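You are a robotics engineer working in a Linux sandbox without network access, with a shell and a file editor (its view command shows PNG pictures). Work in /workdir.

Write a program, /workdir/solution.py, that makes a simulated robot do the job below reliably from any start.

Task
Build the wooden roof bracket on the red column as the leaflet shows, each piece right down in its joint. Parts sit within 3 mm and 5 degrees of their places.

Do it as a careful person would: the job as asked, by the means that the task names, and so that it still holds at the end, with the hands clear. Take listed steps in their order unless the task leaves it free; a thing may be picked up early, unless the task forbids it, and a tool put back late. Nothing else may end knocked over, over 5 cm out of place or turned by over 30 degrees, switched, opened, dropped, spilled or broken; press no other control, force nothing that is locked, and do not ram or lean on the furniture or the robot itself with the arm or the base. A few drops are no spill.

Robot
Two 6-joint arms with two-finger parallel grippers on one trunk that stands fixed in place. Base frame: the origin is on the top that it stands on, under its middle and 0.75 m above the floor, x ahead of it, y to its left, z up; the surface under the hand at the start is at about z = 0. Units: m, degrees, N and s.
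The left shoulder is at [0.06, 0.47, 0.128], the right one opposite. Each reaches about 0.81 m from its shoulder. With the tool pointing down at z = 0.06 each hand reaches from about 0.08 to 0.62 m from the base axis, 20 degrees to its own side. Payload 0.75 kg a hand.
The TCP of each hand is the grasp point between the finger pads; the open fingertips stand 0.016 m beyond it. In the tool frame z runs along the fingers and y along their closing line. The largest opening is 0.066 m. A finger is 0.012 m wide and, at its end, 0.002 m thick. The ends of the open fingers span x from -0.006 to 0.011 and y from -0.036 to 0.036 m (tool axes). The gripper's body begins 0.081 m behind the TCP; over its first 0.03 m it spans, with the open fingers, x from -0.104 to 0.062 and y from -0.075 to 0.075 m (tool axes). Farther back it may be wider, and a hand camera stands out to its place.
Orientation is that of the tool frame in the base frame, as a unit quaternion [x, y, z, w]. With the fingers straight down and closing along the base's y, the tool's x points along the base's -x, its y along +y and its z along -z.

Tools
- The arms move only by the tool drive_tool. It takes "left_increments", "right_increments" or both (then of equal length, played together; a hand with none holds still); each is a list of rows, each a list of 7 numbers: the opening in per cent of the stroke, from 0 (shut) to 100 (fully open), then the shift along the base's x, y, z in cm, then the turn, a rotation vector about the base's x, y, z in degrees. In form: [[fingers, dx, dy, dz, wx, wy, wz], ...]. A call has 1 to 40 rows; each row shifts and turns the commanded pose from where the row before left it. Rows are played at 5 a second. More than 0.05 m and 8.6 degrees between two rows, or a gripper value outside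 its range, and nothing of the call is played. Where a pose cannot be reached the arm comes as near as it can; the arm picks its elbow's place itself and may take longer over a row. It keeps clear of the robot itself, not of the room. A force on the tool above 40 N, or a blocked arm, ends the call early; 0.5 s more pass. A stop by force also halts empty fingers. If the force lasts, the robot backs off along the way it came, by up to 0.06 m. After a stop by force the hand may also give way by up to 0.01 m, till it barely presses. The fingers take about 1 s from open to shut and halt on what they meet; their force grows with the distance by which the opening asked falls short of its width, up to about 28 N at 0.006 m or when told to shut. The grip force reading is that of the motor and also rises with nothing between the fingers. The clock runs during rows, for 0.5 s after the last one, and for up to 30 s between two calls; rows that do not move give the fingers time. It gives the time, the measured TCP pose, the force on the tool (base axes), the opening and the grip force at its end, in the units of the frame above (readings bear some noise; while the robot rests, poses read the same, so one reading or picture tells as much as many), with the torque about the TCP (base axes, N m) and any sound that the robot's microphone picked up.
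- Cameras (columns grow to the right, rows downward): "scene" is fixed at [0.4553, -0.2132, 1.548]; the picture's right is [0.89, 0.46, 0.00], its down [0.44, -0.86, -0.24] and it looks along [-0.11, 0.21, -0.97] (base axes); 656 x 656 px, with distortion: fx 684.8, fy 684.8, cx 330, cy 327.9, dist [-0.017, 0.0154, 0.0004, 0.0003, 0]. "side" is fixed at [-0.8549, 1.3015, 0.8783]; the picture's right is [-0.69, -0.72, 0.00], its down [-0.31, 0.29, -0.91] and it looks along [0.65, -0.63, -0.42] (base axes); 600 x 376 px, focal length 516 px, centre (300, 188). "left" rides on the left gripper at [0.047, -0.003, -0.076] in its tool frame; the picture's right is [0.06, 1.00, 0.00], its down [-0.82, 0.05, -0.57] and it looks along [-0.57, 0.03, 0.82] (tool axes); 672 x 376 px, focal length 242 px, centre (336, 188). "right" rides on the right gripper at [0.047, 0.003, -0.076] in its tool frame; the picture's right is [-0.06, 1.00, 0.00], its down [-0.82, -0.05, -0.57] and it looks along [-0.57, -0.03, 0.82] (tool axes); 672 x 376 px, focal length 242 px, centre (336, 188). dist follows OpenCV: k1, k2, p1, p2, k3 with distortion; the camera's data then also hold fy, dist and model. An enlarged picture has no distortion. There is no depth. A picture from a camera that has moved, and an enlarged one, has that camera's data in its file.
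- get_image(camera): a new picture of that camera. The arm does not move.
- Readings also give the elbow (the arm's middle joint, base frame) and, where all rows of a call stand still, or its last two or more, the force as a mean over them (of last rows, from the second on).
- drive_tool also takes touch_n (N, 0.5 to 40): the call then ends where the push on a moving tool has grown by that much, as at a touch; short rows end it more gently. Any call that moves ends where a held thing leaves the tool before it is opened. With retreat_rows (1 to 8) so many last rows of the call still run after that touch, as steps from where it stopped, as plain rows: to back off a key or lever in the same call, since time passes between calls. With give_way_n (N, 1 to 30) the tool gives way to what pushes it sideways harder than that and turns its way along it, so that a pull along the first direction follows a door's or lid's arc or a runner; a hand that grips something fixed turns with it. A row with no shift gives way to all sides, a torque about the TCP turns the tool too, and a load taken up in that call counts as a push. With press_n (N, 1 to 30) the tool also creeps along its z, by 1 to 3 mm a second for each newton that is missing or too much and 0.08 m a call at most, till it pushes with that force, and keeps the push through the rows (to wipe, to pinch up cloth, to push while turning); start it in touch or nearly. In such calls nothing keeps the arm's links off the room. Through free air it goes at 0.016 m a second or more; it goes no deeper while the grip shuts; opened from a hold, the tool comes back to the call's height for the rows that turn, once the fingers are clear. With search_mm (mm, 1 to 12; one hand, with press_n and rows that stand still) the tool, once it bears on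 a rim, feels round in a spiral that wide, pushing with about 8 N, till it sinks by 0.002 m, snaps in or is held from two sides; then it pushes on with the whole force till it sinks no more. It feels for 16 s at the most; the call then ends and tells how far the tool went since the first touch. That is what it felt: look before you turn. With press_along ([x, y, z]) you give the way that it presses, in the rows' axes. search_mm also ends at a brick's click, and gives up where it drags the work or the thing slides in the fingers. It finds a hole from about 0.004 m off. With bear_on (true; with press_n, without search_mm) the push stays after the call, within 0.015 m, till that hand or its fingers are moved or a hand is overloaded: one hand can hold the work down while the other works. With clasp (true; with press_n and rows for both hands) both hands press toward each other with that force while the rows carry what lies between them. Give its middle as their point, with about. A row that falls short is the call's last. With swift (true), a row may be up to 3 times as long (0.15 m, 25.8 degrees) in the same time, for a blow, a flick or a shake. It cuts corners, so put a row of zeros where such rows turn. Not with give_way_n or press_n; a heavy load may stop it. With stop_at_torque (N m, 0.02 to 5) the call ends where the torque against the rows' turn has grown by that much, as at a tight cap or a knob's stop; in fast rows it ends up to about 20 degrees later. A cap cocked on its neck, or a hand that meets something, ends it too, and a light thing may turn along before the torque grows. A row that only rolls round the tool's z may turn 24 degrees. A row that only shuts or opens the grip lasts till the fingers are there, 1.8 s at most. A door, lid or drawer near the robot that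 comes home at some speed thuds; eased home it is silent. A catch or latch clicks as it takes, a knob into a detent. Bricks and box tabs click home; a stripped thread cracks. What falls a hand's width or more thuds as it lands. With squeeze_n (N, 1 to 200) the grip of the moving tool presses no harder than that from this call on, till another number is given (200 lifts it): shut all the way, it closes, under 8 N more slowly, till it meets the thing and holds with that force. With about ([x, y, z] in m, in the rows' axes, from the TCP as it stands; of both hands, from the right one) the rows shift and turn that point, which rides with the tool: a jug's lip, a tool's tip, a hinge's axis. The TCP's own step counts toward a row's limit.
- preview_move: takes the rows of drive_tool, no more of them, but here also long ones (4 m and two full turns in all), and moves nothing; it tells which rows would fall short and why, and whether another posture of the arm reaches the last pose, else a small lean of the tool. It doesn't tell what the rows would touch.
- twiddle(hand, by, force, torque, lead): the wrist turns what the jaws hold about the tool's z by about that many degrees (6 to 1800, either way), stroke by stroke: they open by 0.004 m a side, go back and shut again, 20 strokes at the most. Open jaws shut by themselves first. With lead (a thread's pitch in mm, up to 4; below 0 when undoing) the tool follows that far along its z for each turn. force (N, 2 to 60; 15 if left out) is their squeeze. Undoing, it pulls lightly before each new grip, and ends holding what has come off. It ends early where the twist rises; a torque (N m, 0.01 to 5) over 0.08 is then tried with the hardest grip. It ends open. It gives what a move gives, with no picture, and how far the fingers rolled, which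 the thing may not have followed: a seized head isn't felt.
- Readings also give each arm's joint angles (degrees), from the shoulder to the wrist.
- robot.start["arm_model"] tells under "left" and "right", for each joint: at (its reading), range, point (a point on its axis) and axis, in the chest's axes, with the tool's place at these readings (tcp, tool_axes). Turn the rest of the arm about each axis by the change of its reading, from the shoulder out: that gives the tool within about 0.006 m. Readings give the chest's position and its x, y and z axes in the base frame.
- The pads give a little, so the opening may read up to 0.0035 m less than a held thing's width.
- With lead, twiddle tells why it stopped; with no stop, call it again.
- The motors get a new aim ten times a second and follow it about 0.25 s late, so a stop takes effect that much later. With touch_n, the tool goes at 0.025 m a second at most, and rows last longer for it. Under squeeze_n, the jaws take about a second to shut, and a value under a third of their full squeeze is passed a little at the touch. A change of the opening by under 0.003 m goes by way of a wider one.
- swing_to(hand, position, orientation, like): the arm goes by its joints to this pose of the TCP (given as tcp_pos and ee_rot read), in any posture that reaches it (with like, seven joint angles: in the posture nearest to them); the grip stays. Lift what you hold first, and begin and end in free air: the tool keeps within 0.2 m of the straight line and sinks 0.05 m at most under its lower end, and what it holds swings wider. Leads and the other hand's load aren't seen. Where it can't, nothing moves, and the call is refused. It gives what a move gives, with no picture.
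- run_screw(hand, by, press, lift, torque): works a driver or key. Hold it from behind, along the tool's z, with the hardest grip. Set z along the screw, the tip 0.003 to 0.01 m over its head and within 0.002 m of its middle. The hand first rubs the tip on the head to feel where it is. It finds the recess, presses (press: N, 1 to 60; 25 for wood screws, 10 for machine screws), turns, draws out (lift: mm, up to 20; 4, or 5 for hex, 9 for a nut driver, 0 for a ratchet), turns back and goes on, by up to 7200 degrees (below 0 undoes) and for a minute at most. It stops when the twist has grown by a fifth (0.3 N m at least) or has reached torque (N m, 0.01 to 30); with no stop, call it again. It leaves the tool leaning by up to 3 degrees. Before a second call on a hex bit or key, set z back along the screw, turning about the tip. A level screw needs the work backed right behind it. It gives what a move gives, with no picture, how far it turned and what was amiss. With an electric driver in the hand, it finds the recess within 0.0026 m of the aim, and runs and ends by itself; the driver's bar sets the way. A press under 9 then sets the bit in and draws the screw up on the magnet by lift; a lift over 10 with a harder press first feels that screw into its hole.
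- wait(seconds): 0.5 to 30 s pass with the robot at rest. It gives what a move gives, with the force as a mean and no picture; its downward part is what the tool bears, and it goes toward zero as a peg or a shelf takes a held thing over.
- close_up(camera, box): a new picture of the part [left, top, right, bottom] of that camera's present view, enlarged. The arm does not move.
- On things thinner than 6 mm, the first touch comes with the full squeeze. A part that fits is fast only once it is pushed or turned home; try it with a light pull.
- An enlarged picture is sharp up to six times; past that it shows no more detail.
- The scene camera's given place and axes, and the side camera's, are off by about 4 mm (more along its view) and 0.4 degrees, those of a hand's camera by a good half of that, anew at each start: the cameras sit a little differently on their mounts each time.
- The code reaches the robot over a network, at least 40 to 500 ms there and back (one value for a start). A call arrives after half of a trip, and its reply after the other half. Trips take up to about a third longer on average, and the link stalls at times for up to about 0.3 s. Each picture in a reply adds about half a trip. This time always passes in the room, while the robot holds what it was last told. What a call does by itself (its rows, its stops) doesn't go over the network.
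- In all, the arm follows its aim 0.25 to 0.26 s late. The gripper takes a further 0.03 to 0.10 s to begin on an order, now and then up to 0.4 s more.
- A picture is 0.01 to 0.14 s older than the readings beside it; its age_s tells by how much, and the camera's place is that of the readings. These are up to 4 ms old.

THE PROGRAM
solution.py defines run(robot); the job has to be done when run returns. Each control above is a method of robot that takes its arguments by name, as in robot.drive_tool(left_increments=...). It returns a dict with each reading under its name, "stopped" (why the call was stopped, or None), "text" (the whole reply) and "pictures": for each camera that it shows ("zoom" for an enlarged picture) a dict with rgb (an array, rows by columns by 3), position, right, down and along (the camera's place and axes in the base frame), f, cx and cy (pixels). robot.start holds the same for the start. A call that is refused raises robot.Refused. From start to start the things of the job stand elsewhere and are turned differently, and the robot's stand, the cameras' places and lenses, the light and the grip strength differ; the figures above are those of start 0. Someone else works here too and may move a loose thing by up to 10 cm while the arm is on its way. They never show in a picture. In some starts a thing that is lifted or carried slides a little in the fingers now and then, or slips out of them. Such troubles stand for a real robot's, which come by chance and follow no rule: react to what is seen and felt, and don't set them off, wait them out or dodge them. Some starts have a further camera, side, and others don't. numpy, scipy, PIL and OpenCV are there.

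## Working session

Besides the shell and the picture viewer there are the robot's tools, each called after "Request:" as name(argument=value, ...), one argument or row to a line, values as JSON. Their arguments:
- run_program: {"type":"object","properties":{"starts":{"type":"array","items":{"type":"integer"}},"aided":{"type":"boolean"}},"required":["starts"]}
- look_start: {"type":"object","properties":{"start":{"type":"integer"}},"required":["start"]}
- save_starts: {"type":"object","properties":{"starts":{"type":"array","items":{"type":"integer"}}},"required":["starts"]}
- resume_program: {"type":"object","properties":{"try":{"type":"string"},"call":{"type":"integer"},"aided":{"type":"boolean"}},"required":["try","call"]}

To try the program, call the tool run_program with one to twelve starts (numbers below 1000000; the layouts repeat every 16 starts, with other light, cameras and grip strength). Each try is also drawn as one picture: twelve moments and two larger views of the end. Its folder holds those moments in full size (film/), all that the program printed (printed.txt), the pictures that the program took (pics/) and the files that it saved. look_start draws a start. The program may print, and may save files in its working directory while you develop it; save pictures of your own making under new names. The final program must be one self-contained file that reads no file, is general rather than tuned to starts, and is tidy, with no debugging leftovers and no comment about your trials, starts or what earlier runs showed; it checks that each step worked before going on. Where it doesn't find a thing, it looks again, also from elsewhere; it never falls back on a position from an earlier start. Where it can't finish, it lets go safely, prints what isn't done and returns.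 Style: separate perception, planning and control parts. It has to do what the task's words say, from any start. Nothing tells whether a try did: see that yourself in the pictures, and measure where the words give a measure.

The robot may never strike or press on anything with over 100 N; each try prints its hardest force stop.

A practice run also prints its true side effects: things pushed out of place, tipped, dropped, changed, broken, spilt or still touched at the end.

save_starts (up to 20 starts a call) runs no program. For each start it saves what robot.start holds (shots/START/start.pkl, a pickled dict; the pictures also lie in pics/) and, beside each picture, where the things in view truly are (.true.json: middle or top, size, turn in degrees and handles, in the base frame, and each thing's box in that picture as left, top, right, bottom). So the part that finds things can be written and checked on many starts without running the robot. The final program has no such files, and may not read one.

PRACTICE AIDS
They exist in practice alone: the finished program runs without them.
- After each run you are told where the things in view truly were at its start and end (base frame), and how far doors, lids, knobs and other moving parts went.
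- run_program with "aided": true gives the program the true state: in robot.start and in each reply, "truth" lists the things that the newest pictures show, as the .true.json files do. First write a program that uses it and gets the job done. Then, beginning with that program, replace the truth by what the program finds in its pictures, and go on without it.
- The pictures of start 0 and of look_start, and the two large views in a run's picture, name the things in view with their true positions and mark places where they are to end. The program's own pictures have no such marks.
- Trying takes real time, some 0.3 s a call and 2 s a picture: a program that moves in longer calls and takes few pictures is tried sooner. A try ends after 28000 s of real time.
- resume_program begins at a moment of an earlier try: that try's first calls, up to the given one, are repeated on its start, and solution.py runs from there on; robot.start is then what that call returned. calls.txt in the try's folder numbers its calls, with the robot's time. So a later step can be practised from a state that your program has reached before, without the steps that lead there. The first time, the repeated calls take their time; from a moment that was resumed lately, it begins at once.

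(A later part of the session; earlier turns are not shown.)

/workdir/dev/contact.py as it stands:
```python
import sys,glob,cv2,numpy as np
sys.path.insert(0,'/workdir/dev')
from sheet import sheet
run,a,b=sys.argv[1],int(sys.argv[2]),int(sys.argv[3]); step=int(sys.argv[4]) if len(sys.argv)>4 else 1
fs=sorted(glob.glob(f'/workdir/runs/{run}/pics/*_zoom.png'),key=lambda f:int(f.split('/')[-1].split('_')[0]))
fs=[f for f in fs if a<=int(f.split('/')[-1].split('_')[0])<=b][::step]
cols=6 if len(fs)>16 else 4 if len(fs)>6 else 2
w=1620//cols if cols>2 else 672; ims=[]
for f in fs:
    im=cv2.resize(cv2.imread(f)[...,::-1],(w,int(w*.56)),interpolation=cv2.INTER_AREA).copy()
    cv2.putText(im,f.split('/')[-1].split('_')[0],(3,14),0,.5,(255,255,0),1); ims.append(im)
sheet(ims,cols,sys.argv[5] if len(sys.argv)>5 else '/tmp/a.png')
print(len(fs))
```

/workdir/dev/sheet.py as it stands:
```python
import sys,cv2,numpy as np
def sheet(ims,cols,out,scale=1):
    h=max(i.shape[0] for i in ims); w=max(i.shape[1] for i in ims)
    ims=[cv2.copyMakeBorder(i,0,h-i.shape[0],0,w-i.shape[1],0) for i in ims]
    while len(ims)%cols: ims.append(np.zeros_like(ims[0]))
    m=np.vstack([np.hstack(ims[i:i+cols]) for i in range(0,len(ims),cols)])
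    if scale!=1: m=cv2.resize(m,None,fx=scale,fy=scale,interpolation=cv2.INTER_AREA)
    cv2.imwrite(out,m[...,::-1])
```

```bash
cd /workdir && cat > dev/ends.py <<'EOF'
import sys,glob,cv2,numpy as np
sys.path.insert(0,'/workdir/dev')
from sheet import sheet
ims=[]
for d in sorted(glob.glob(f'/workdir/runs/{sys.argv[1]}_start*')):
    fs=sorted(glob.glob(d+'/pics/*_zoom.png'),key=lambda f:int(f.split('/')[-1].split('_')[0]))
    im=cv2.resize(cv2.imread(fs[-1])[...,::-1],(540,302),interpolation=cv2.INTER_AREA).copy()
    cv2.putText(im,d.split('start')[-1],(3,16),0,.6,(255,255,0),1); ims.append(im)
sheet(ims,3,'/tmp/ends.png')
EOF
python3 dev/ends.py 045; python3 dev/contact.py 045_start3013 0 700 4 /tmp/a.png; ls runs/045_start3013/pics | wc -l
```

```text
64
516
```

View /tmp/ends.png

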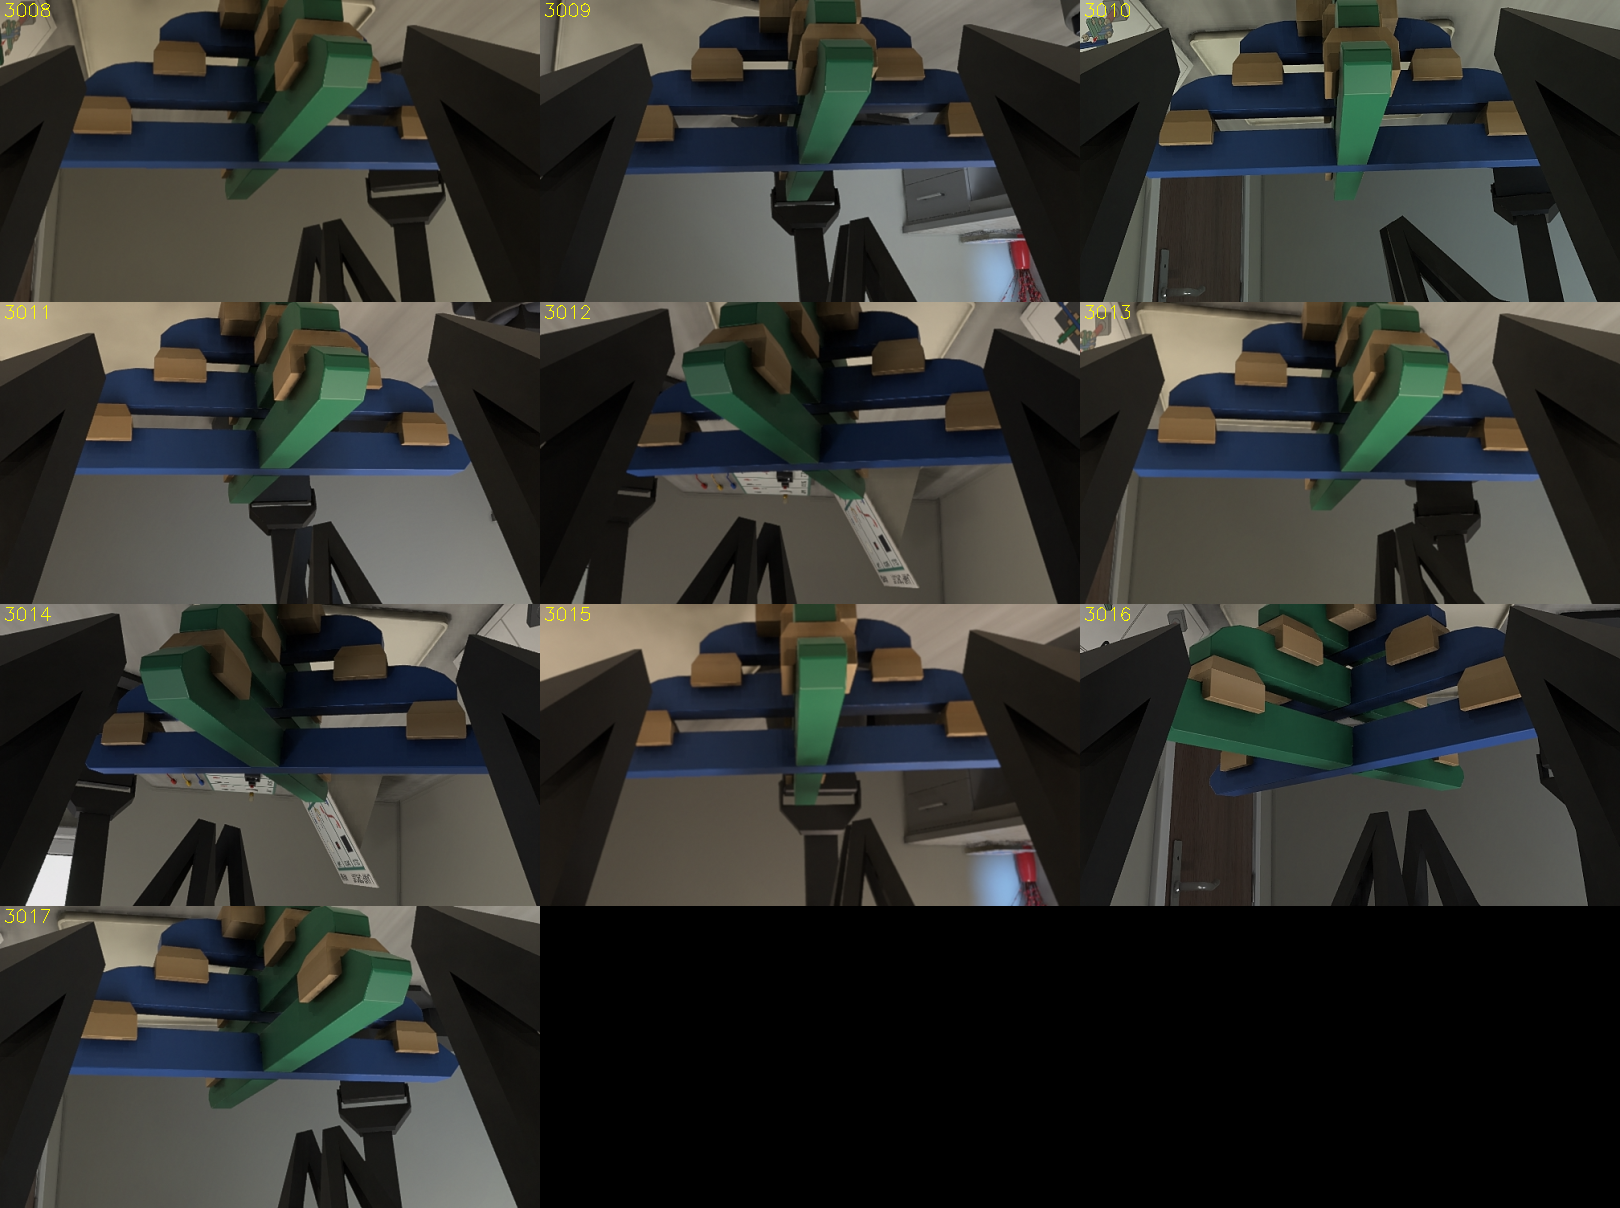

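View /tmp/a.png

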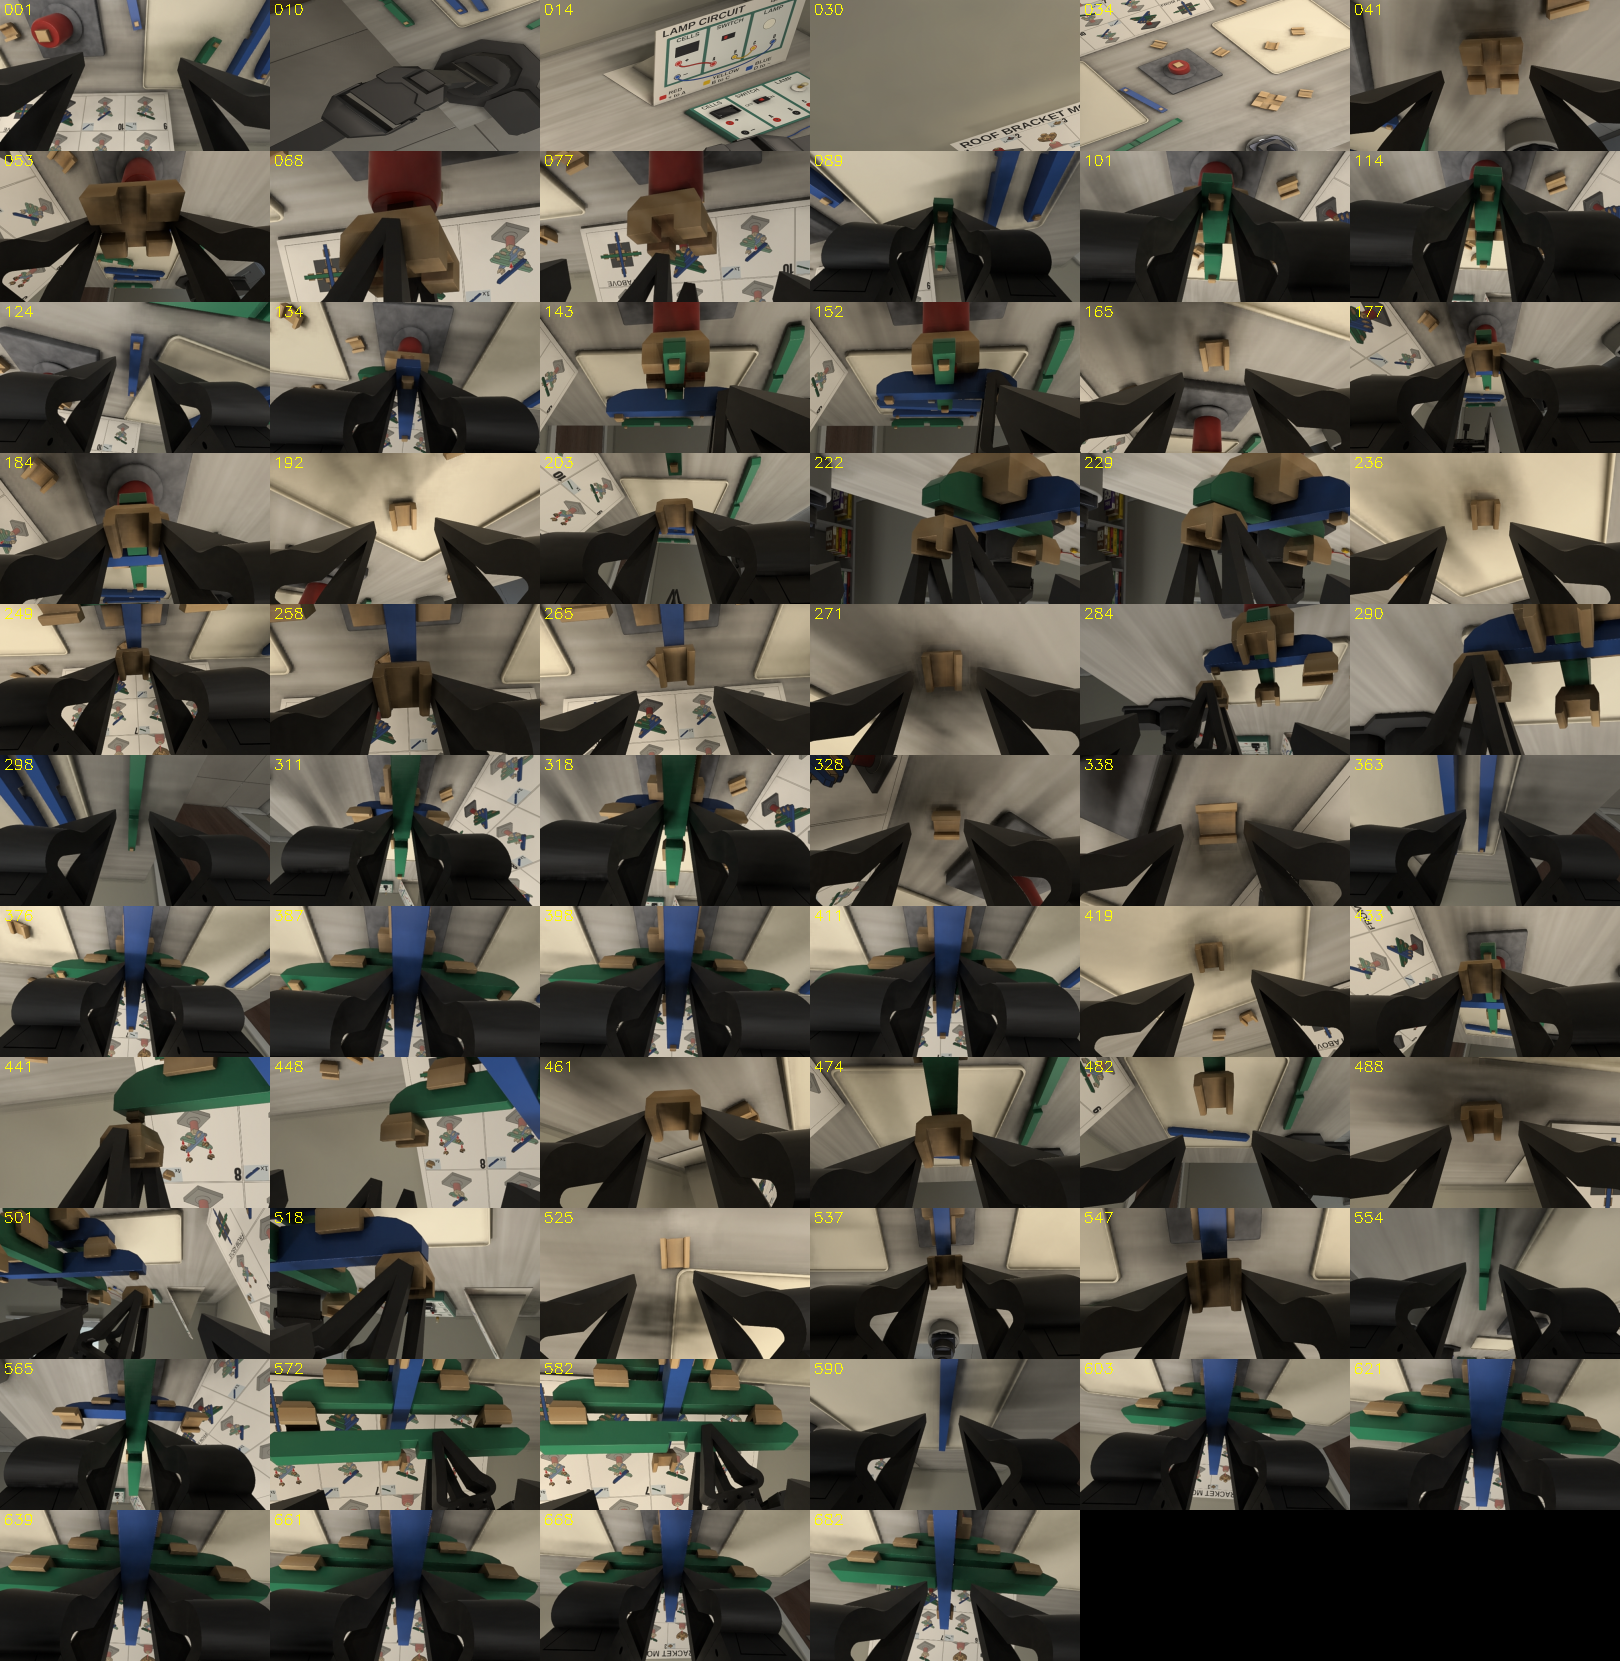

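```bash
cd /workdir && python3 dev/contact.py 045_start3013 186 236 1 /tmp/a.png; python3 dev/contact.py 045_start3013 324 364 1 /tmp/b.png; python3 dev/contact.py 045_start3013 36 60 1 /tmp/c.png; cat runs/045_start3013/pics/041_zoom.json | head -30
```

```text
19
10
9
{"position": [0.1856, -0.1699, 0.1446], "right": [-0.8766, -0.481, -0.0123], "down": [-0.3631, 0.6446, 0.6728], "along": [-0.3157, 0.5943, -0.7397], "f": 317.6, "cx": 343.2, "cy": 247.2, "age_s": 0.017}
```

View /tmp/b.png

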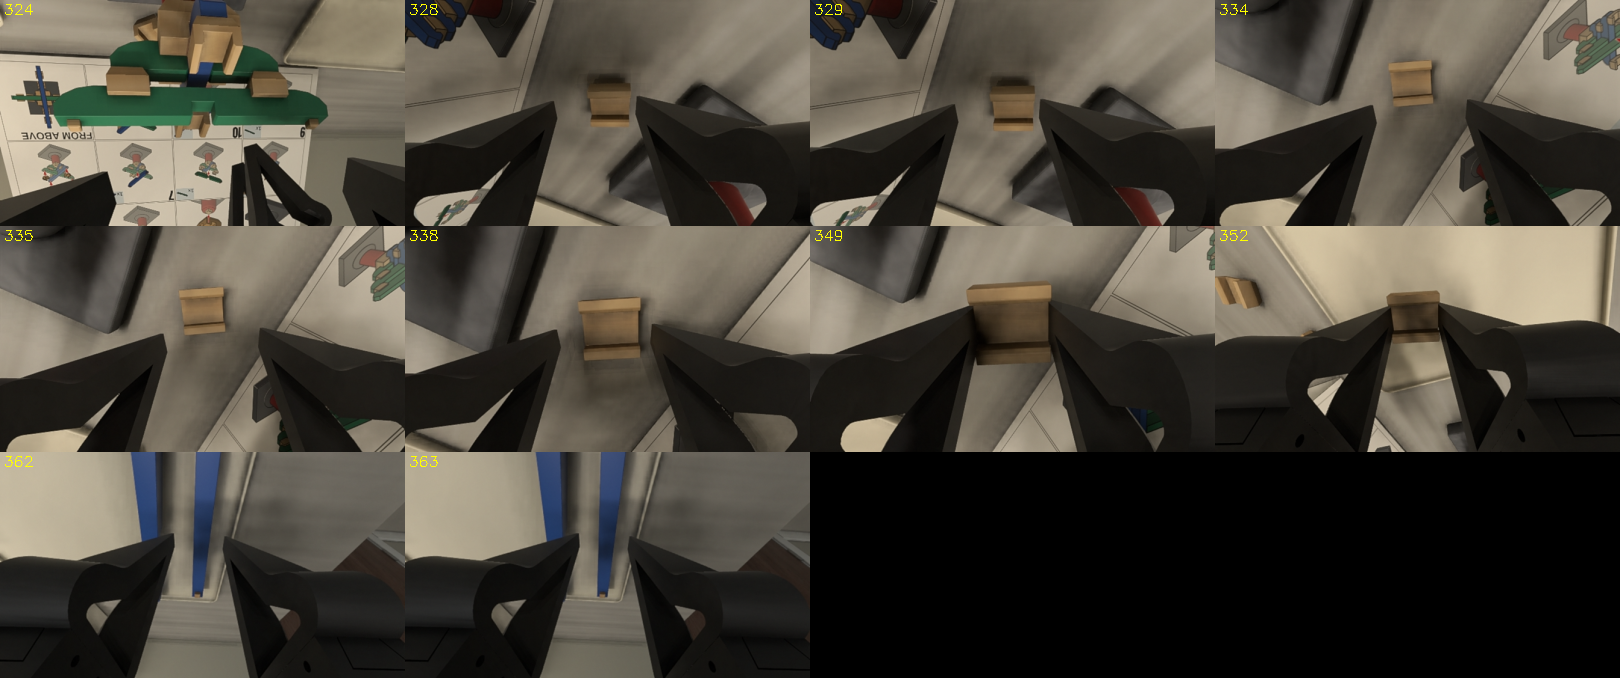

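View /tmp/a.png

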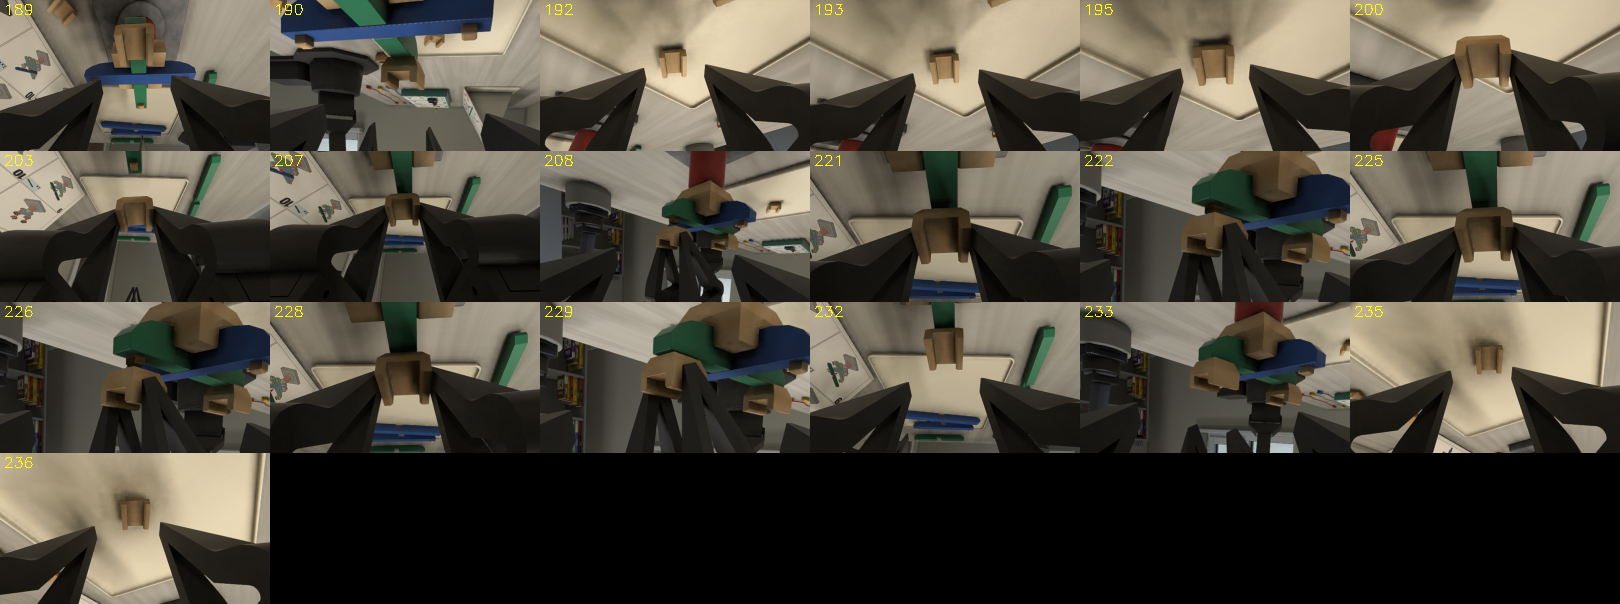

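```bash
cd /workdir && sed -n 286,322p runs/045_start3013/calls.txt | tr '\n' ';'; echo; python3 dev/contact.py 045_start3009 0 760 4 /tmp/a.png
```

```text
286 378.4 s drive_tool;287 378.5 s close_up;288 378.7 s close_up;289 379.8 s drive_tool;290 380.8 s drive_tool;291 382.6 s drive_tool;292 382.8 s close_up;293 382.9 s close_up;294 392.8 s drive_tool;295 398.7 s drive_tool;296 398.8 s close_up;297 399.1 s close_up;298 400.9 s drive_tool;299 402.8 s drive_tool;300 405.3 s swing_to;301 412.6 s drive_tool;302 412.7 s close_up;303 413.0 s close_up;304 415.5 s drive_tool;305 415.7 s close_up;306 417.1 s drive_tool;307 417.9 s drive_tool;308 418.8 s drive_tool;309 421.6 s drive_tool;310 422.4 s drive_tool;311 423.3 s drive_tool;312 424.1 s drive_tool;313 424.9 s drive_tool;314 426.1 s drive_tool;315 427.7 s drive_tool;316 427.8 s close_up;317 430.0 s swing_to;318 435.2 s drive_tool;319 435.3 s close_up;320 436.7 s drive_tool;321 437.5 s drive_tool;322 438.4 s drive_tool;
66
```

View /tmp/a.png

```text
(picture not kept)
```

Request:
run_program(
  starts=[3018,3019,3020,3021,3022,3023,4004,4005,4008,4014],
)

```text
start 3018: the program ran to its end; ended at 859 s after 705 calls; force stops 0; side effects: none; picture: runs/046_start3018/film.png
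truly, at the start (base frame, m): model column middle [0.36, -0.041, 0.047], turned 105.0 degrees; large block middle [0.271, -0.306, 0.021], turned 106.0 degrees; short green arm middle [0.34, 0.393, 0.018], turned -8.0 degrees; short blue arm middle [0.292, 0.346, 0.018], turned 178.0 degrees; small block middle [0.34, -0.326, 0.014], turned 39.0 degrees; small block middle [0.519, -0.458, 0.01], turned 58.0 degrees; small block middle [0.476, -0.051, 0.01], turned 5.0 degrees; small block middle [0.563, -0.228, 0.01], turned 93.0 degrees; long green arm middle [0.328, 0.302, 0.018], turned -8.0 degrees; long blue arm middle [0.347, 0.438, 0.018], turned -8.0 degrees; small block middle [0.445, -0.217, 0.014], turned 74.0 degrees; small block middle [0.117, -0.144, 0.01], turned 59.0 degrees; small block middle [0.193, -0.376, 0.01], turned 58.0 degrees; small block middle [0.212, 0.112, 0.01], turned 165.0 degrees; green beam middle [0.315, 0.211, 0.015], turned -8.0 degrees; blue beam middle [0.377, 0.496, 0.011], turned -16.0 degrees
truly, at the end (base frame, m): model column middle [0.36, -0.041, 0.047], turned 105.0 degrees; large block middle [0.36, -0.04, 0.102], turned 105.0 degrees; short green arm middle [0.36, -0.04, 0.12], turned -75.0 degrees; short blue arm middle [0.36, -0.041, 0.12], turned -165.0 degrees; small block middle [0.373, -0.09, 0.138], turned 105.0 degrees; small block middle [0.311, -0.054, 0.138], turned 15.0 degrees; small block middle [0.383, -0.126, 0.172], turned 105.0 degrees; small block middle [0.336, 0.046, 0.172], turned 105.0 degrees; long green arm middle [0.36, -0.04, 0.154], turned -75.0 degrees; long blue arm middle [0.359, -0.04, 0.154], turned -165.0 degrees; small block middle [0.445, -0.017, 0.172], turned 15.0 degrees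; small block middle [0.409, -0.027, 0.138], turned 15.0 degrees; small block middle [0.274, -0.064, 0.172], turned 15.0 degrees; small block middle [0.346, 0.009, 0.138], turned 105.0 degrees; green beam middle [0.36, -0.04, 0.185], turned -75.0 degrees; blue beam middle [0.36, -0.04, 0.185], turned -165.0 degrees
Setback: the short blue arm is not where it was.
Setback: the short blue arm has shifted in the fingers.
The bracket is built.

start 3019: the program ran to its end; ended at 833 s after 609 calls; force stops 0; side effects: none; picture: runs/046_start3019/film.png
truly, at the start (base frame, m): model column middle [0.326, 0.2, 0.047], turned -89.0 degrees; large block middle [0.46, 0.188, 0.017], turned 37.0 degrees; short green arm middle [0.284, 0.618, 0.018], turned -25.0 degrees; short blue arm middle [0.39, 0.442, 0.018], turned -4.0 degrees; small block middle [0.345, -0.161, 0.014], turned -14.0 degrees; small block middle [0.163, -0.021, 0.01], turned 95.0 degrees; small block middle [0.131, -0.279, 0.01], turned 126.0 degrees; small block middle [0.257, -0.28, 0.01], turned -180.0 degrees; long green arm middle [0.325, 0.483, 0.018], turned 2.0 degrees; long blue arm middle [0.31, 0.725, 0.014], turned -165.0 degrees; small block middle [0.369, -0.316, 0.01], turned 110.0 degrees; small block middle [0.646, -0.104, 0.01], turned 40.0 degrees; small block middle [0.202, 0.179, 0.01], turned -94.0 degrees; small block middle [0.361, 0.102, 0.01], turned -179.0 degrees; green beam middle [0.248, 0.314, 0.011], turned -180.0 degrees; blue beam middle [0.323, 0.529, 0.015], turned 2.0 degrees
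truly, at the end (base frame, m): model column middle [0.326, 0.2, 0.047], turned -89.0 degrees; large block middle [0.326, 0.2, 0.102], turned 91.0 degrees; short green arm middle [0.326, 0.2, 0.12], turned 91.0 degrees; short blue arm middle [0.327, 0.2, 0.12], turned 2.0 degrees; small block middle [0.275, 0.199, 0.138], turned -178.0 degrees; small block middle [0.377, 0.201, 0.138], turned -178.0 degrees; small block middle [0.324, 0.289, 0.172], turned 91.0 degrees; small block middle [0.328, 0.11, 0.172], turned -89.0 degrees; long green arm middle [0.326, 0.199, 0.154], turned -88.0 degrees; long blue arm middle [0.327, 0.2, 0.154], turned -178.0 degrees; small block middle [0.415, 0.202, 0.172], turned -179.0 degrees; small block middle [0.238, 0.198, 0.172], turned -178.0 degrees; small block middle [0.327, 0.15, 0.138], turned -89.0 degrees; small block middle [0.325, 0.251, 0.138], turned -89.0 degrees; green beam middle [0.326, 0.201, 0.185], turned 92.0 degrees; blue beam middle [0.326, 0.2, 0.185], turned 2.0 degrees
The bracket is built.

start 3020: the program ran to its end; ended at 819 s after 615 calls; force stops 0; side effects: none; picture: runs/046_start3020/film.png
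truly, at the start (base frame, m): model column middle [0.317, -0.005, 0.047], turned -97.0 degrees; large block middle [0.359, -0.214, 0.021], turned 92.0 degrees; short green arm middle [0.355, 0.364, 0.018], turned 0.0 degrees; short blue arm middle [0.355, 0.226, 0.018], turned 0.0 degrees; small block middle [0.169, -0.367, 0.01], turned 2.0 degrees; small block middle [0.454, 0.014, 0.01], turned 69.0 degrees; small block middle [0.431, 0.081, 0.01], turned -147.0 degrees; small block middle [0.525, -0.408, 0.01], turned -23.0 degrees; long green arm middle [0.355, 0.272, 0.018], turned 0.0 degrees; long blue arm middle [0.355, 0.513, 0.014], turned 147.0 degrees; small block middle [0.426, -0.052, 0.01], turned -74.0 degrees; small block middle [0.583, -0.253, 0.01], turned -22.0 degrees; small block middle [0.282, -0.37, 0.014], turned 21.0 degrees; small block middle [0.466, -0.111, 0.01], turned 165.0 degrees; green beam middle [0.355, 0.18, 0.015], turned 0.0 degrees; blue beam middle [0.355, 0.318, 0.015], turned 0.0 degrees
truly, at the end (base frame, m): model column middle [0.317, -0.005, 0.047], turned -97.0 degrees; large block middle [0.317, -0.005, 0.102], turned 83.0 degrees; short green arm middle [0.317, -0.005, 0.12], turned -97.0 degrees; short blue arm middle [0.317, -0.005, 0.12], turned -6.0 degrees; small block middle [0.405, -0.015, 0.172], turned 173.0 degrees; small block middle [0.368, -0.011, 0.138], turned 174.0 degrees; small block middle [0.323, 0.045, 0.138], turned 83.0 degrees; small block middle [0.327, 0.083, 0.172], turned 83.0 degrees; long green arm middle [0.317, -0.005, 0.154], turned -97.0 degrees; long blue arm middle [0.317, -0.005, 0.154], turned 173.0 degrees; small block middle [0.311, -0.056, 0.138], turned -97.0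 degrees; small block middle [0.228, 0.005, 0.172], turned -7.0 degrees; small block middle [0.307, -0.093, 0.172], turned 83.0 degrees; small block middle [0.266, 0.001, 0.138], turned 173.0 degrees; green beam middle [0.317, -0.005, 0.185], turned 83.0 degrees; blue beam middle [0.316, -0.005, 0.185], turned -7.0 degrees
Setback: the long green arm has shifted in the fingers.
The bracket is built.

start 3021: the program ran to its end; ended at 835 s after 636 calls; force stops 0; side effects: none; picture: runs/046_start3021/film.png
truly, at the start (base frame, m): model column middle [0.325, 0.038, 0.047], turned 4.0 degrees; large block middle [0.164, -0.257, 0.017], turned -110.0 degrees; short green arm middle [0.314, 0.402, 0.018], turned 18.0 degrees; short blue arm middle [0.338, 0.212, 0.018], turned -2.0 degrees; small block middle [0.403, -0.106, 0.01], turned 53.0 degrees; small block middle [0.377, -0.472, 0.01], turned 10.0 degrees; small block middle [0.511, -0.27, 0.01], turned 106.0 degrees; small block middle [0.073, -0.325, 0.01], turned -157.0 degrees; long green arm middle [0.339, 0.258, 0.018], turned -2.0 degrees; long blue arm middle [0.425, 0.514, 0.014], turned -27.0 degrees; small block middle [0.436, -0.463, 0.01], turned -96.0 degrees; small block middle [0.334, -0.085, 0.01], turned -29.0 degrees; small block middle [0.275, -0.382, 0.014], turned 93.0 degrees; small block middle [0.11, -0.139, 0.01], turned 66.0 degrees; green beam middle [0.336, 0.166, 0.015], turned -2.0 degrees; blue beam middle [0.34, 0.304, 0.015], turned -2.0 degrees
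truly, at the end (base frame, m): model column middle [0.325, 0.038, 0.047], turned 4.0 degrees; large block middle [0.325, 0.038, 0.102], turned -87.0 degrees; short green arm middle [0.326, 0.038, 0.12], turned -87.0 degrees; short blue arm middle [0.326, 0.038, 0.12], turned 3.0 degrees; small block middle [0.323, 0.089, 0.138], turned 93.0 degrees; small block middle [0.331, -0.052, 0.172], turned 93.0 degrees; small block middle [0.414, 0.043, 0.172], turned 3.0 degrees; small block middle [0.237, 0.032, 0.172], turned -177.0 degrees; long green arm middle [0.325, 0.037, 0.154], turned -87.0 degrees; long blue arm middle [0.325, 0.038, 0.154], turned 3.0 degrees; small block middle [0.32, 0.126, 0.172], turned 93.0 degrees; small block middle [0.329, -0.013, 0.138], turned -87.0 degrees; small block middle [0.275, 0.035, 0.138], turned 3.0 degrees; small block middle [0.376, 0.041, 0.138], turned -177.0 degrees; green beam middle [0.326, 0.037, 0.185], turned 93.0 degrees; blue beam middle [0.326, 0.037, 0.185], turned 3.0 degrees
Setback: the small block is not where it was.
The bracket is built.

start 3022: the program ran to its end; ended at 724 s after 593 calls; force stops 0; side effects: none; picture: runs/046_start3022/film.png
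truly, at the start (base frame, m): model column middle [0.21, 0.039, 0.047], turned -156.0 degrees; large block middle [0.365, -0.341, 0.021], turned 10.0 degrees; short green arm middle [0.282, 0.514, 0.014], turned -6.0 degrees; short blue arm middle [0.297, 0.225, 0.018], turned 1.0 degrees; small block middle [0.416, -0.09, 0.01], turned -75.0 degrees; small block middle [0.126, -0.287, 0.01], turned 74.0 degrees; small block middle [0.247, -0.114, 0.01], turned -7.0 degrees; small block middle [0.257, -0.465, 0.01], turned 81.0 degrees; long green arm middle [0.297, 0.271, 0.018], turned 1.0 degrees; long blue arm middle [0.295, 0.409, 0.018], turned 1.0 degrees; small block middle [0.15, -0.368, 0.01], turned -33.0 degrees; small block middle [0.073, -0.122, 0.01], turned -144.0 degrees; small block middle [0.171, -0.1, 0.01], turned 175.0 degrees; small block middle [0.317, -0.48, 0.01], turned 7.0 degrees; green beam middle [0.298, 0.179, 0.015], turned 1.0 degrees; blue beam middle [0.296, 0.317, 0.015], turned 1.0 degrees
truly, at the end (base frame, m): model column middle [0.21, 0.039, 0.047], turned -156.0 degrees; large block middle [0.21, 0.039, 0.102], turned 113.0 degrees; short green arm middle [0.211, 0.038, 0.12], turned -67.0 degrees; short blue arm middle [0.21, 0.039, 0.12], turned -157.0 degrees; small block middle [0.176, 0.12, 0.172], turned -67.0 degrees; small block middle [0.246, -0.043, 0.172], turned 113.0 degrees; small block middle [0.191, 0.085, 0.138], turned -66.0 degrees; small block middle [0.292, 0.074, 0.172], turned -156.0 degrees; long green arm middle [0.211, 0.039, 0.154], turned -67.0 degrees; long blue arm middle [0.21, 0.038, 0.154], turned -156.0 degrees; small block middle [0.129, 0.003, 0.172], turned -156.0 degrees;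 small block middle [0.257, 0.059, 0.138], turned -157.0 degrees; small block middle [0.231, -0.008, 0.138], turned -66.0 degrees; small block middle [0.163, 0.018, 0.138], turned 23.0 degrees; green beam middle [0.211, 0.039, 0.185], turned -67.0 degrees; blue beam middle [0.211, 0.039, 0.185], turned -156.0 degrees
The bracket is built.

start 3023: the program ran to its end; ended at 920 s after 640 calls; force stops 0; side effects: none; picture: runs/046_start3023/film.png
truly, at the start (base frame, m): model column middle [0.343, 0.135, 0.047], turned -25.0 degrees; large block middle [0.157, -0.165, 0.017], turned 86.0 degrees; short green arm middle [0.357, 0.462, 0.018], turned -172.0 degrees; short blue arm middle [0.365, 0.327, 0.018], turned 173.0 degrees; small block middle [0.492, -0.369, 0.01], turned 157.0 degrees; small block middle [0.197, 0.017, 0.01], turned -9.0 degrees; small block middle [0.369, -0.364, 0.01], turned 76.0 degrees; small block middle [0.334, -0.045, 0.01], turned -69.0 degrees; long green arm middle [0.384, 0.617, 0.014], turned -164.0 degrees; long blue arm middle [0.347, 0.508, 0.018], turned -1.0 degrees; small block middle [0.255, -0.274, 0.014], turned -13.0 degrees; small block middle [0.148, -0.317, 0.01], turned -71.0 degrees; small block middle [0.526, -0.222, 0.01], turned 101.0 degrees; small block middle [0.18, 0.116, 0.01], turned 62.0 degrees; green beam middle [0.344, 0.278, 0.015], turned -1.0 degrees; blue beam middle [0.346, 0.416, 0.015], turned -1.0 degrees
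truly, at the end (base frame, m): model column middle [0.343, 0.135, 0.047], turned -25.0 degrees; large block middle [0.343, 0.135, 0.102], turned 155.0 degrees; short green arm middle [0.343, 0.134, 0.12], turned 65.0 degrees; short blue arm middle [0.343, 0.135, 0.12], turned -25.0 degrees; small block middle [0.423, 0.097, 0.172], turned -25.0 degrees; small block middle [0.364, 0.181, 0.138], turned -115.0 degrees; small block middle [0.296, 0.156, 0.138], turned 155.0 degrees; small block middle [0.389, 0.113, 0.138], turned -25.0 degrees; long green arm middle [0.343, 0.135, 0.154], turned 65.0 degrees; long blue arm middle [0.343, 0.135, 0.154], turned -25.0 degrees; small block middle [0.306, 0.054, 0.172], turned 65.0 degrees; small block middle [0.38, 0.215, 0.172], turned -115.0 degrees; small block middle [0.262, 0.173, 0.172], turned 155.0 degrees; small block middle [0.321, 0.088, 0.138], turned 65.0 degrees; green beam middle [0.343, 0.134, 0.185], turned -115.0 degrees; blue beam middle [0.344, 0.134, 0.185], turned -25.0 degrees
Setback: the short blue arm is not where it was.
The bracket is built.

start 4004: the program ran to its end; ended at 866 s after 687 calls; force stops 0; side effects: none; picture: runs/046_start4004/film.png
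truly, at the start (base frame, m): model column middle [0.323, -0.05, 0.047], turned -73.0 degrees; large block middle [0.326, -0.313, 0.021], turned 176.0 degrees; short green arm middle [0.328, 0.517, 0.014], turned 34.0 degrees; short blue arm middle [0.337, 0.195, 0.018], turned 169.0 degrees; small block middle [0.329, -0.192, 0.014], turned -33.0 degrees; small block middle [0.076, -0.207, 0.01], turned -67.0 degrees; small block middle [0.341, -0.38, 0.014], turned 5.0 degrees; small block middle [0.347, -0.478, 0.01], turned -45.0 degrees; long green arm middle [0.376, 0.251, 0.018], turned 179.0 degrees; long blue arm middle [0.388, 0.382, 0.018], turned 173.0 degrees; small block middle [0.165, -0.299, 0.01], turned 69.0 degrees; small block middle [0.559, -0.244, 0.01], turned -162.0 degrees; small block middle [0.053, -0.068, 0.01], turned 36.0 degrees; small block middle [0.437, -0.297, 0.014], turned -180.0 degrees; green beam middle [0.352, 0.101, 0.011], turned 173.0 degrees; blue beam middle [0.355, 0.318, 0.015], turned 0.0 degrees
truly, at the end (base frame, m): model column middle [0.323, -0.05, 0.047], turned -73.0 degrees; large block middle [0.323, -0.05, 0.102], turned 108.0 degrees; short green arm middle [0.323, -0.05, 0.12], turned -73.0 degrees; short blue arm middle [0.323, -0.05, 0.12], turned 17.0 degrees; small block middle [0.296, 0.035, 0.172], turned -73.0 degrees; small block middle [0.339, -0.099, 0.138], turned -73.0 degrees; small block middle [0.35, -0.135, 0.172], turned 107.0 degrees; small block middle [0.308, -0.002, 0.138], turned 108.0 degrees; long green arm middle [0.323, -0.05, 0.154], turned 107.0 degrees; long blue arm middle [0.323, -0.05, 0.154], turned 17.0 degrees; small block middle [0.275, -0.066, 0.138], turned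 18.0 degrees; small block middle [0.238, -0.077, 0.172], turned -162.0 degrees; small block middle [0.408, -0.024, 0.172], turned 17.0 degrees; small block middle [0.372, -0.035, 0.138], turned -163.0 degrees; green beam middle [0.323, -0.05, 0.185], turned -73.0 degrees; blue beam middle [0.323, -0.051, 0.185], turned -163.0 degrees
Setback: the long blue arm is not where it was.
The bracket is built.

start 4005: the program ran to its end; ended at 958 s after 715 calls; force stops 0; side effects: none; picture: runs/046_start4005/film.png
truly, at the start (base frame, m): model column middle [0.342, -0.006, 0.047], turned -87.0 degrees; large block middle [0.142, -0.091, 0.017], turned -147.0 degrees; short green arm middle [0.423, 0.265, 0.018], turned 161.0 degrees; short blue arm middle [0.289, 0.116, 0.014], turned -167.0 degrees; small block middle [0.336, -0.307, 0.014], turned 61.0 degrees; small block middle [0.126, -0.176, 0.01], turned 45.0 degrees; small block middle [0.547, -0.352, 0.01], turned 56.0 degrees; small block middle [0.516, -0.269, 0.01], turned 9.0 degrees; long green arm middle [0.375, 0.521, 0.014], turned -178.0 degrees; long blue arm middle [0.355, 0.41, 0.018], turned 0.0 degrees; small block middle [0.357, -0.12, 0.01], turned 109.0 degrees; small block middle [0.318, -0.225, 0.014], turned 135.0 degrees; small block middle [0.205, -0.418, 0.01], turned -175.0 degrees; small block middle [0.456, -0.024, 0.01], turned -146.0 degrees; green beam middle [0.165, 0.211, 0.011], turned -79.0 degrees; blue beam middle [0.361, 0.358, 0.015], turned 173.0 degrees
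truly, at the end (base frame, m): model column middle [0.342, -0.006, 0.047], turned -87.0 degrees; large block middle [0.342, -0.007, 0.102], turned 92.0 degrees; short green arm middle [0.342, -0.007, 0.12], turned 92.0 degrees; short blue arm middle [0.342, -0.007, 0.12], turned -178.0 degrees; small block middle [0.393, -0.004, 0.138], turned 2.0 degrees; small block middle [0.292, -0.008, 0.138], turned 2.0 degrees; small block middle [0.345, -0.095, 0.172], turned 92.0 degrees; small block middle [0.431, -0.002, 0.172], turned 2.0 degrees; long green arm middle [0.342, -0.006, 0.154], turned 92.0 degrees; long blue arm middle [0.342, -0.006, 0.154], turned 2.0 degrees; small block middle [0.344, -0.058, 0.138], turned 91.0 degrees; small block middle [0.341, 0.044, 0.138], turned 92.0 degrees; small block middle [0.339, 0.083, 0.172], turned 92.0 degrees; small block middle [0.253, -0.01, 0.172], turned -178.0 degrees; green beam middle [0.342, -0.006, 0.185], turned -88.0 degrees; blue beam middle [0.342, -0.006, 0.185], turned -178.0 degrees
Setback: the small block is not where it was.
Setback: the small block is not where it was.
Setback: the small block is not where it was.
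Setback: the small block was missed.
The bracket is built.

start 4008: the program ran to its end; ended at 911 s after 672 calls; force stops 0; side effects: none; picture: runs/046_start4008/film.png
truly, at the start (base frame, m): model column middle [0.327, 0.171, 0.047], turned -51.0 degrees; large block middle [0.319, -0.129, 0.021], turned -89.0 degrees; short green arm middle [0.353, 0.548, 0.018], turned 147.0 degrees; short blue arm middle [0.305, 0.376, 0.018], turned 0.0 degrees; small block middle [0.298, -0.34, 0.01], turned 4.0 degrees; small block middle [0.338, 0.037, 0.01], turned -88.0 degrees; small block middle [0.219, -0.052, 0.014], turned -137.0 degrees; small block middle [0.385, -0.311, 0.01], turned 117.0 degrees; long green arm middle [0.305, 0.422, 0.018], turned 0.0 degrees; long blue arm middle [0.305, 0.677, 0.014], turned -166.0 degrees; small block middle [0.047, -0.083, 0.01], turned 156.0 degrees; small block middle [0.248, -0.244, 0.014], turned 88.0 degrees; small block middle [0.09, -0.277, 0.01], turned -31.0 degrees; small block middle [0.017, 0.089, 0.01], turned -13.0 degrees; green beam middle [0.305, 0.33, 0.015], turned 0.0 degrees; blue beam middle [0.305, 0.468, 0.015], turned 0.0 degrees
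truly, at the end (base frame, m): model column middle [0.327, 0.171, 0.047], turned -51.0 degrees; large block middle [0.327, 0.171, 0.102], turned -51.0 degrees; short green arm middle [0.327, 0.17, 0.12], turned 129.0 degrees; short blue arm middle [0.327, 0.171, 0.12], turned 39.0 degrees; small block middle [0.397, 0.227, 0.172], turned -141.0 degrees; small block middle [0.36, 0.131, 0.138], turned -51.0 degrees; small block middle [0.295, 0.21, 0.138], turned -51.0 degrees; small block middle [0.288, 0.139, 0.138], turned 39.0 degrees; long green arm middle [0.328, 0.17, 0.154], turned -51.0 degrees; long blue arm middle [0.328, 0.171, 0.154], turned -141.0 degrees; small block middle [0.384, 0.101, 0.172], turned -51.0 degrees; small block middle [0.272, 0.24, 0.172], turned -51.0 degrees; small block middle [0.259, 0.115, 0.172], turned 39.0 degrees; green beam middle [0.328, 0.171, 0.185], turned 129.0 degrees; blue beam middle [0.328, 0.171, 0.185], turned 39.0 degrees; arm tray middle [0.305, 0.445, 0.006], turned -90.0 degrees
Setback: the small block is not where it was.
Setback: no small block is in sight.
The bracket is built.

start 4014: the program ran to its end; ended at 709 s after 582 calls; force stops 0; side effects: none; picture: runs/046_start4014/film.png
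truly, at the start (base frame, m): model column middle [0.21, 0.039, 0.047], turned -156.0 degrees; large block middle [0.365, -0.341, 0.021], turned 10.0 degrees; short green arm middle [0.282, 0.514, 0.014], turned -6.0 degrees; short blue arm middle [0.297, 0.225, 0.018], turned 1.0 degrees; small block middle [0.416, -0.09, 0.01], turned -75.0 degrees; small block middle [0.126, -0.287, 0.01], turned 74.0 degrees; small block middle [0.247, -0.114, 0.01], turned -7.0 degrees; small block middle [0.257, -0.465, 0.01], turned 81.0 degrees; long green arm middle [0.297, 0.271, 0.018], turned 1.0 degrees; long blue arm middle [0.295, 0.409, 0.018], turned 1.0 degrees; small block middle [0.15, -0.368, 0.01], turned -33.0 degrees; small block middle [0.073, -0.122, 0.01], turned -144.0 degrees; small block middle [0.171, -0.1, 0.01], turned 175.0 degrees; small block middle [0.317, -0.48, 0.01], turned 7.0 degrees; green beam middle [0.298, 0.179, 0.015], turned 1.0 degrees; blue beam middle [0.296, 0.317, 0.015], turned 1.0 degrees
truly, at the end (base frame, m): model column middle [0.21, 0.039, 0.047], turned -156.0 degrees; large block middle [0.211, 0.039, 0.102], turned 114.0 degrees; short green arm middle [0.211, 0.04, 0.12], turned -66.0 degrees; short blue arm middle [0.211, 0.04, 0.12], turned -156.0 degrees; small block middle [0.176, 0.12, 0.172], turned -66.0 degrees; small block middle [0.247, -0.043, 0.172], turned 114.0 degrees; small block middle [0.19, 0.086, 0.138], turned -66.0 degrees; small block middle [0.292, 0.076, 0.172], turned -156.0 degrees; long green arm middle [0.211, 0.039, 0.154], turned -66.0 degrees; long blue arm middle [0.211, 0.039, 0.154], turned -156.0 degrees; small block middle [0.13, 0.003, 0.172], turned 24.0 degrees; small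 block middle [0.257, 0.06, 0.138], turned -156.0 degrees; small block middle [0.231, -0.007, 0.138], turned -66.0 degrees; small block middle [0.165, 0.019, 0.138], turned 24.0 degrees; green beam middle [0.211, 0.04, 0.185], turned -66.0 degrees; blue beam middle [0.211, 0.04, 0.185], turned -156.0 degrees
The bracket is built.
```

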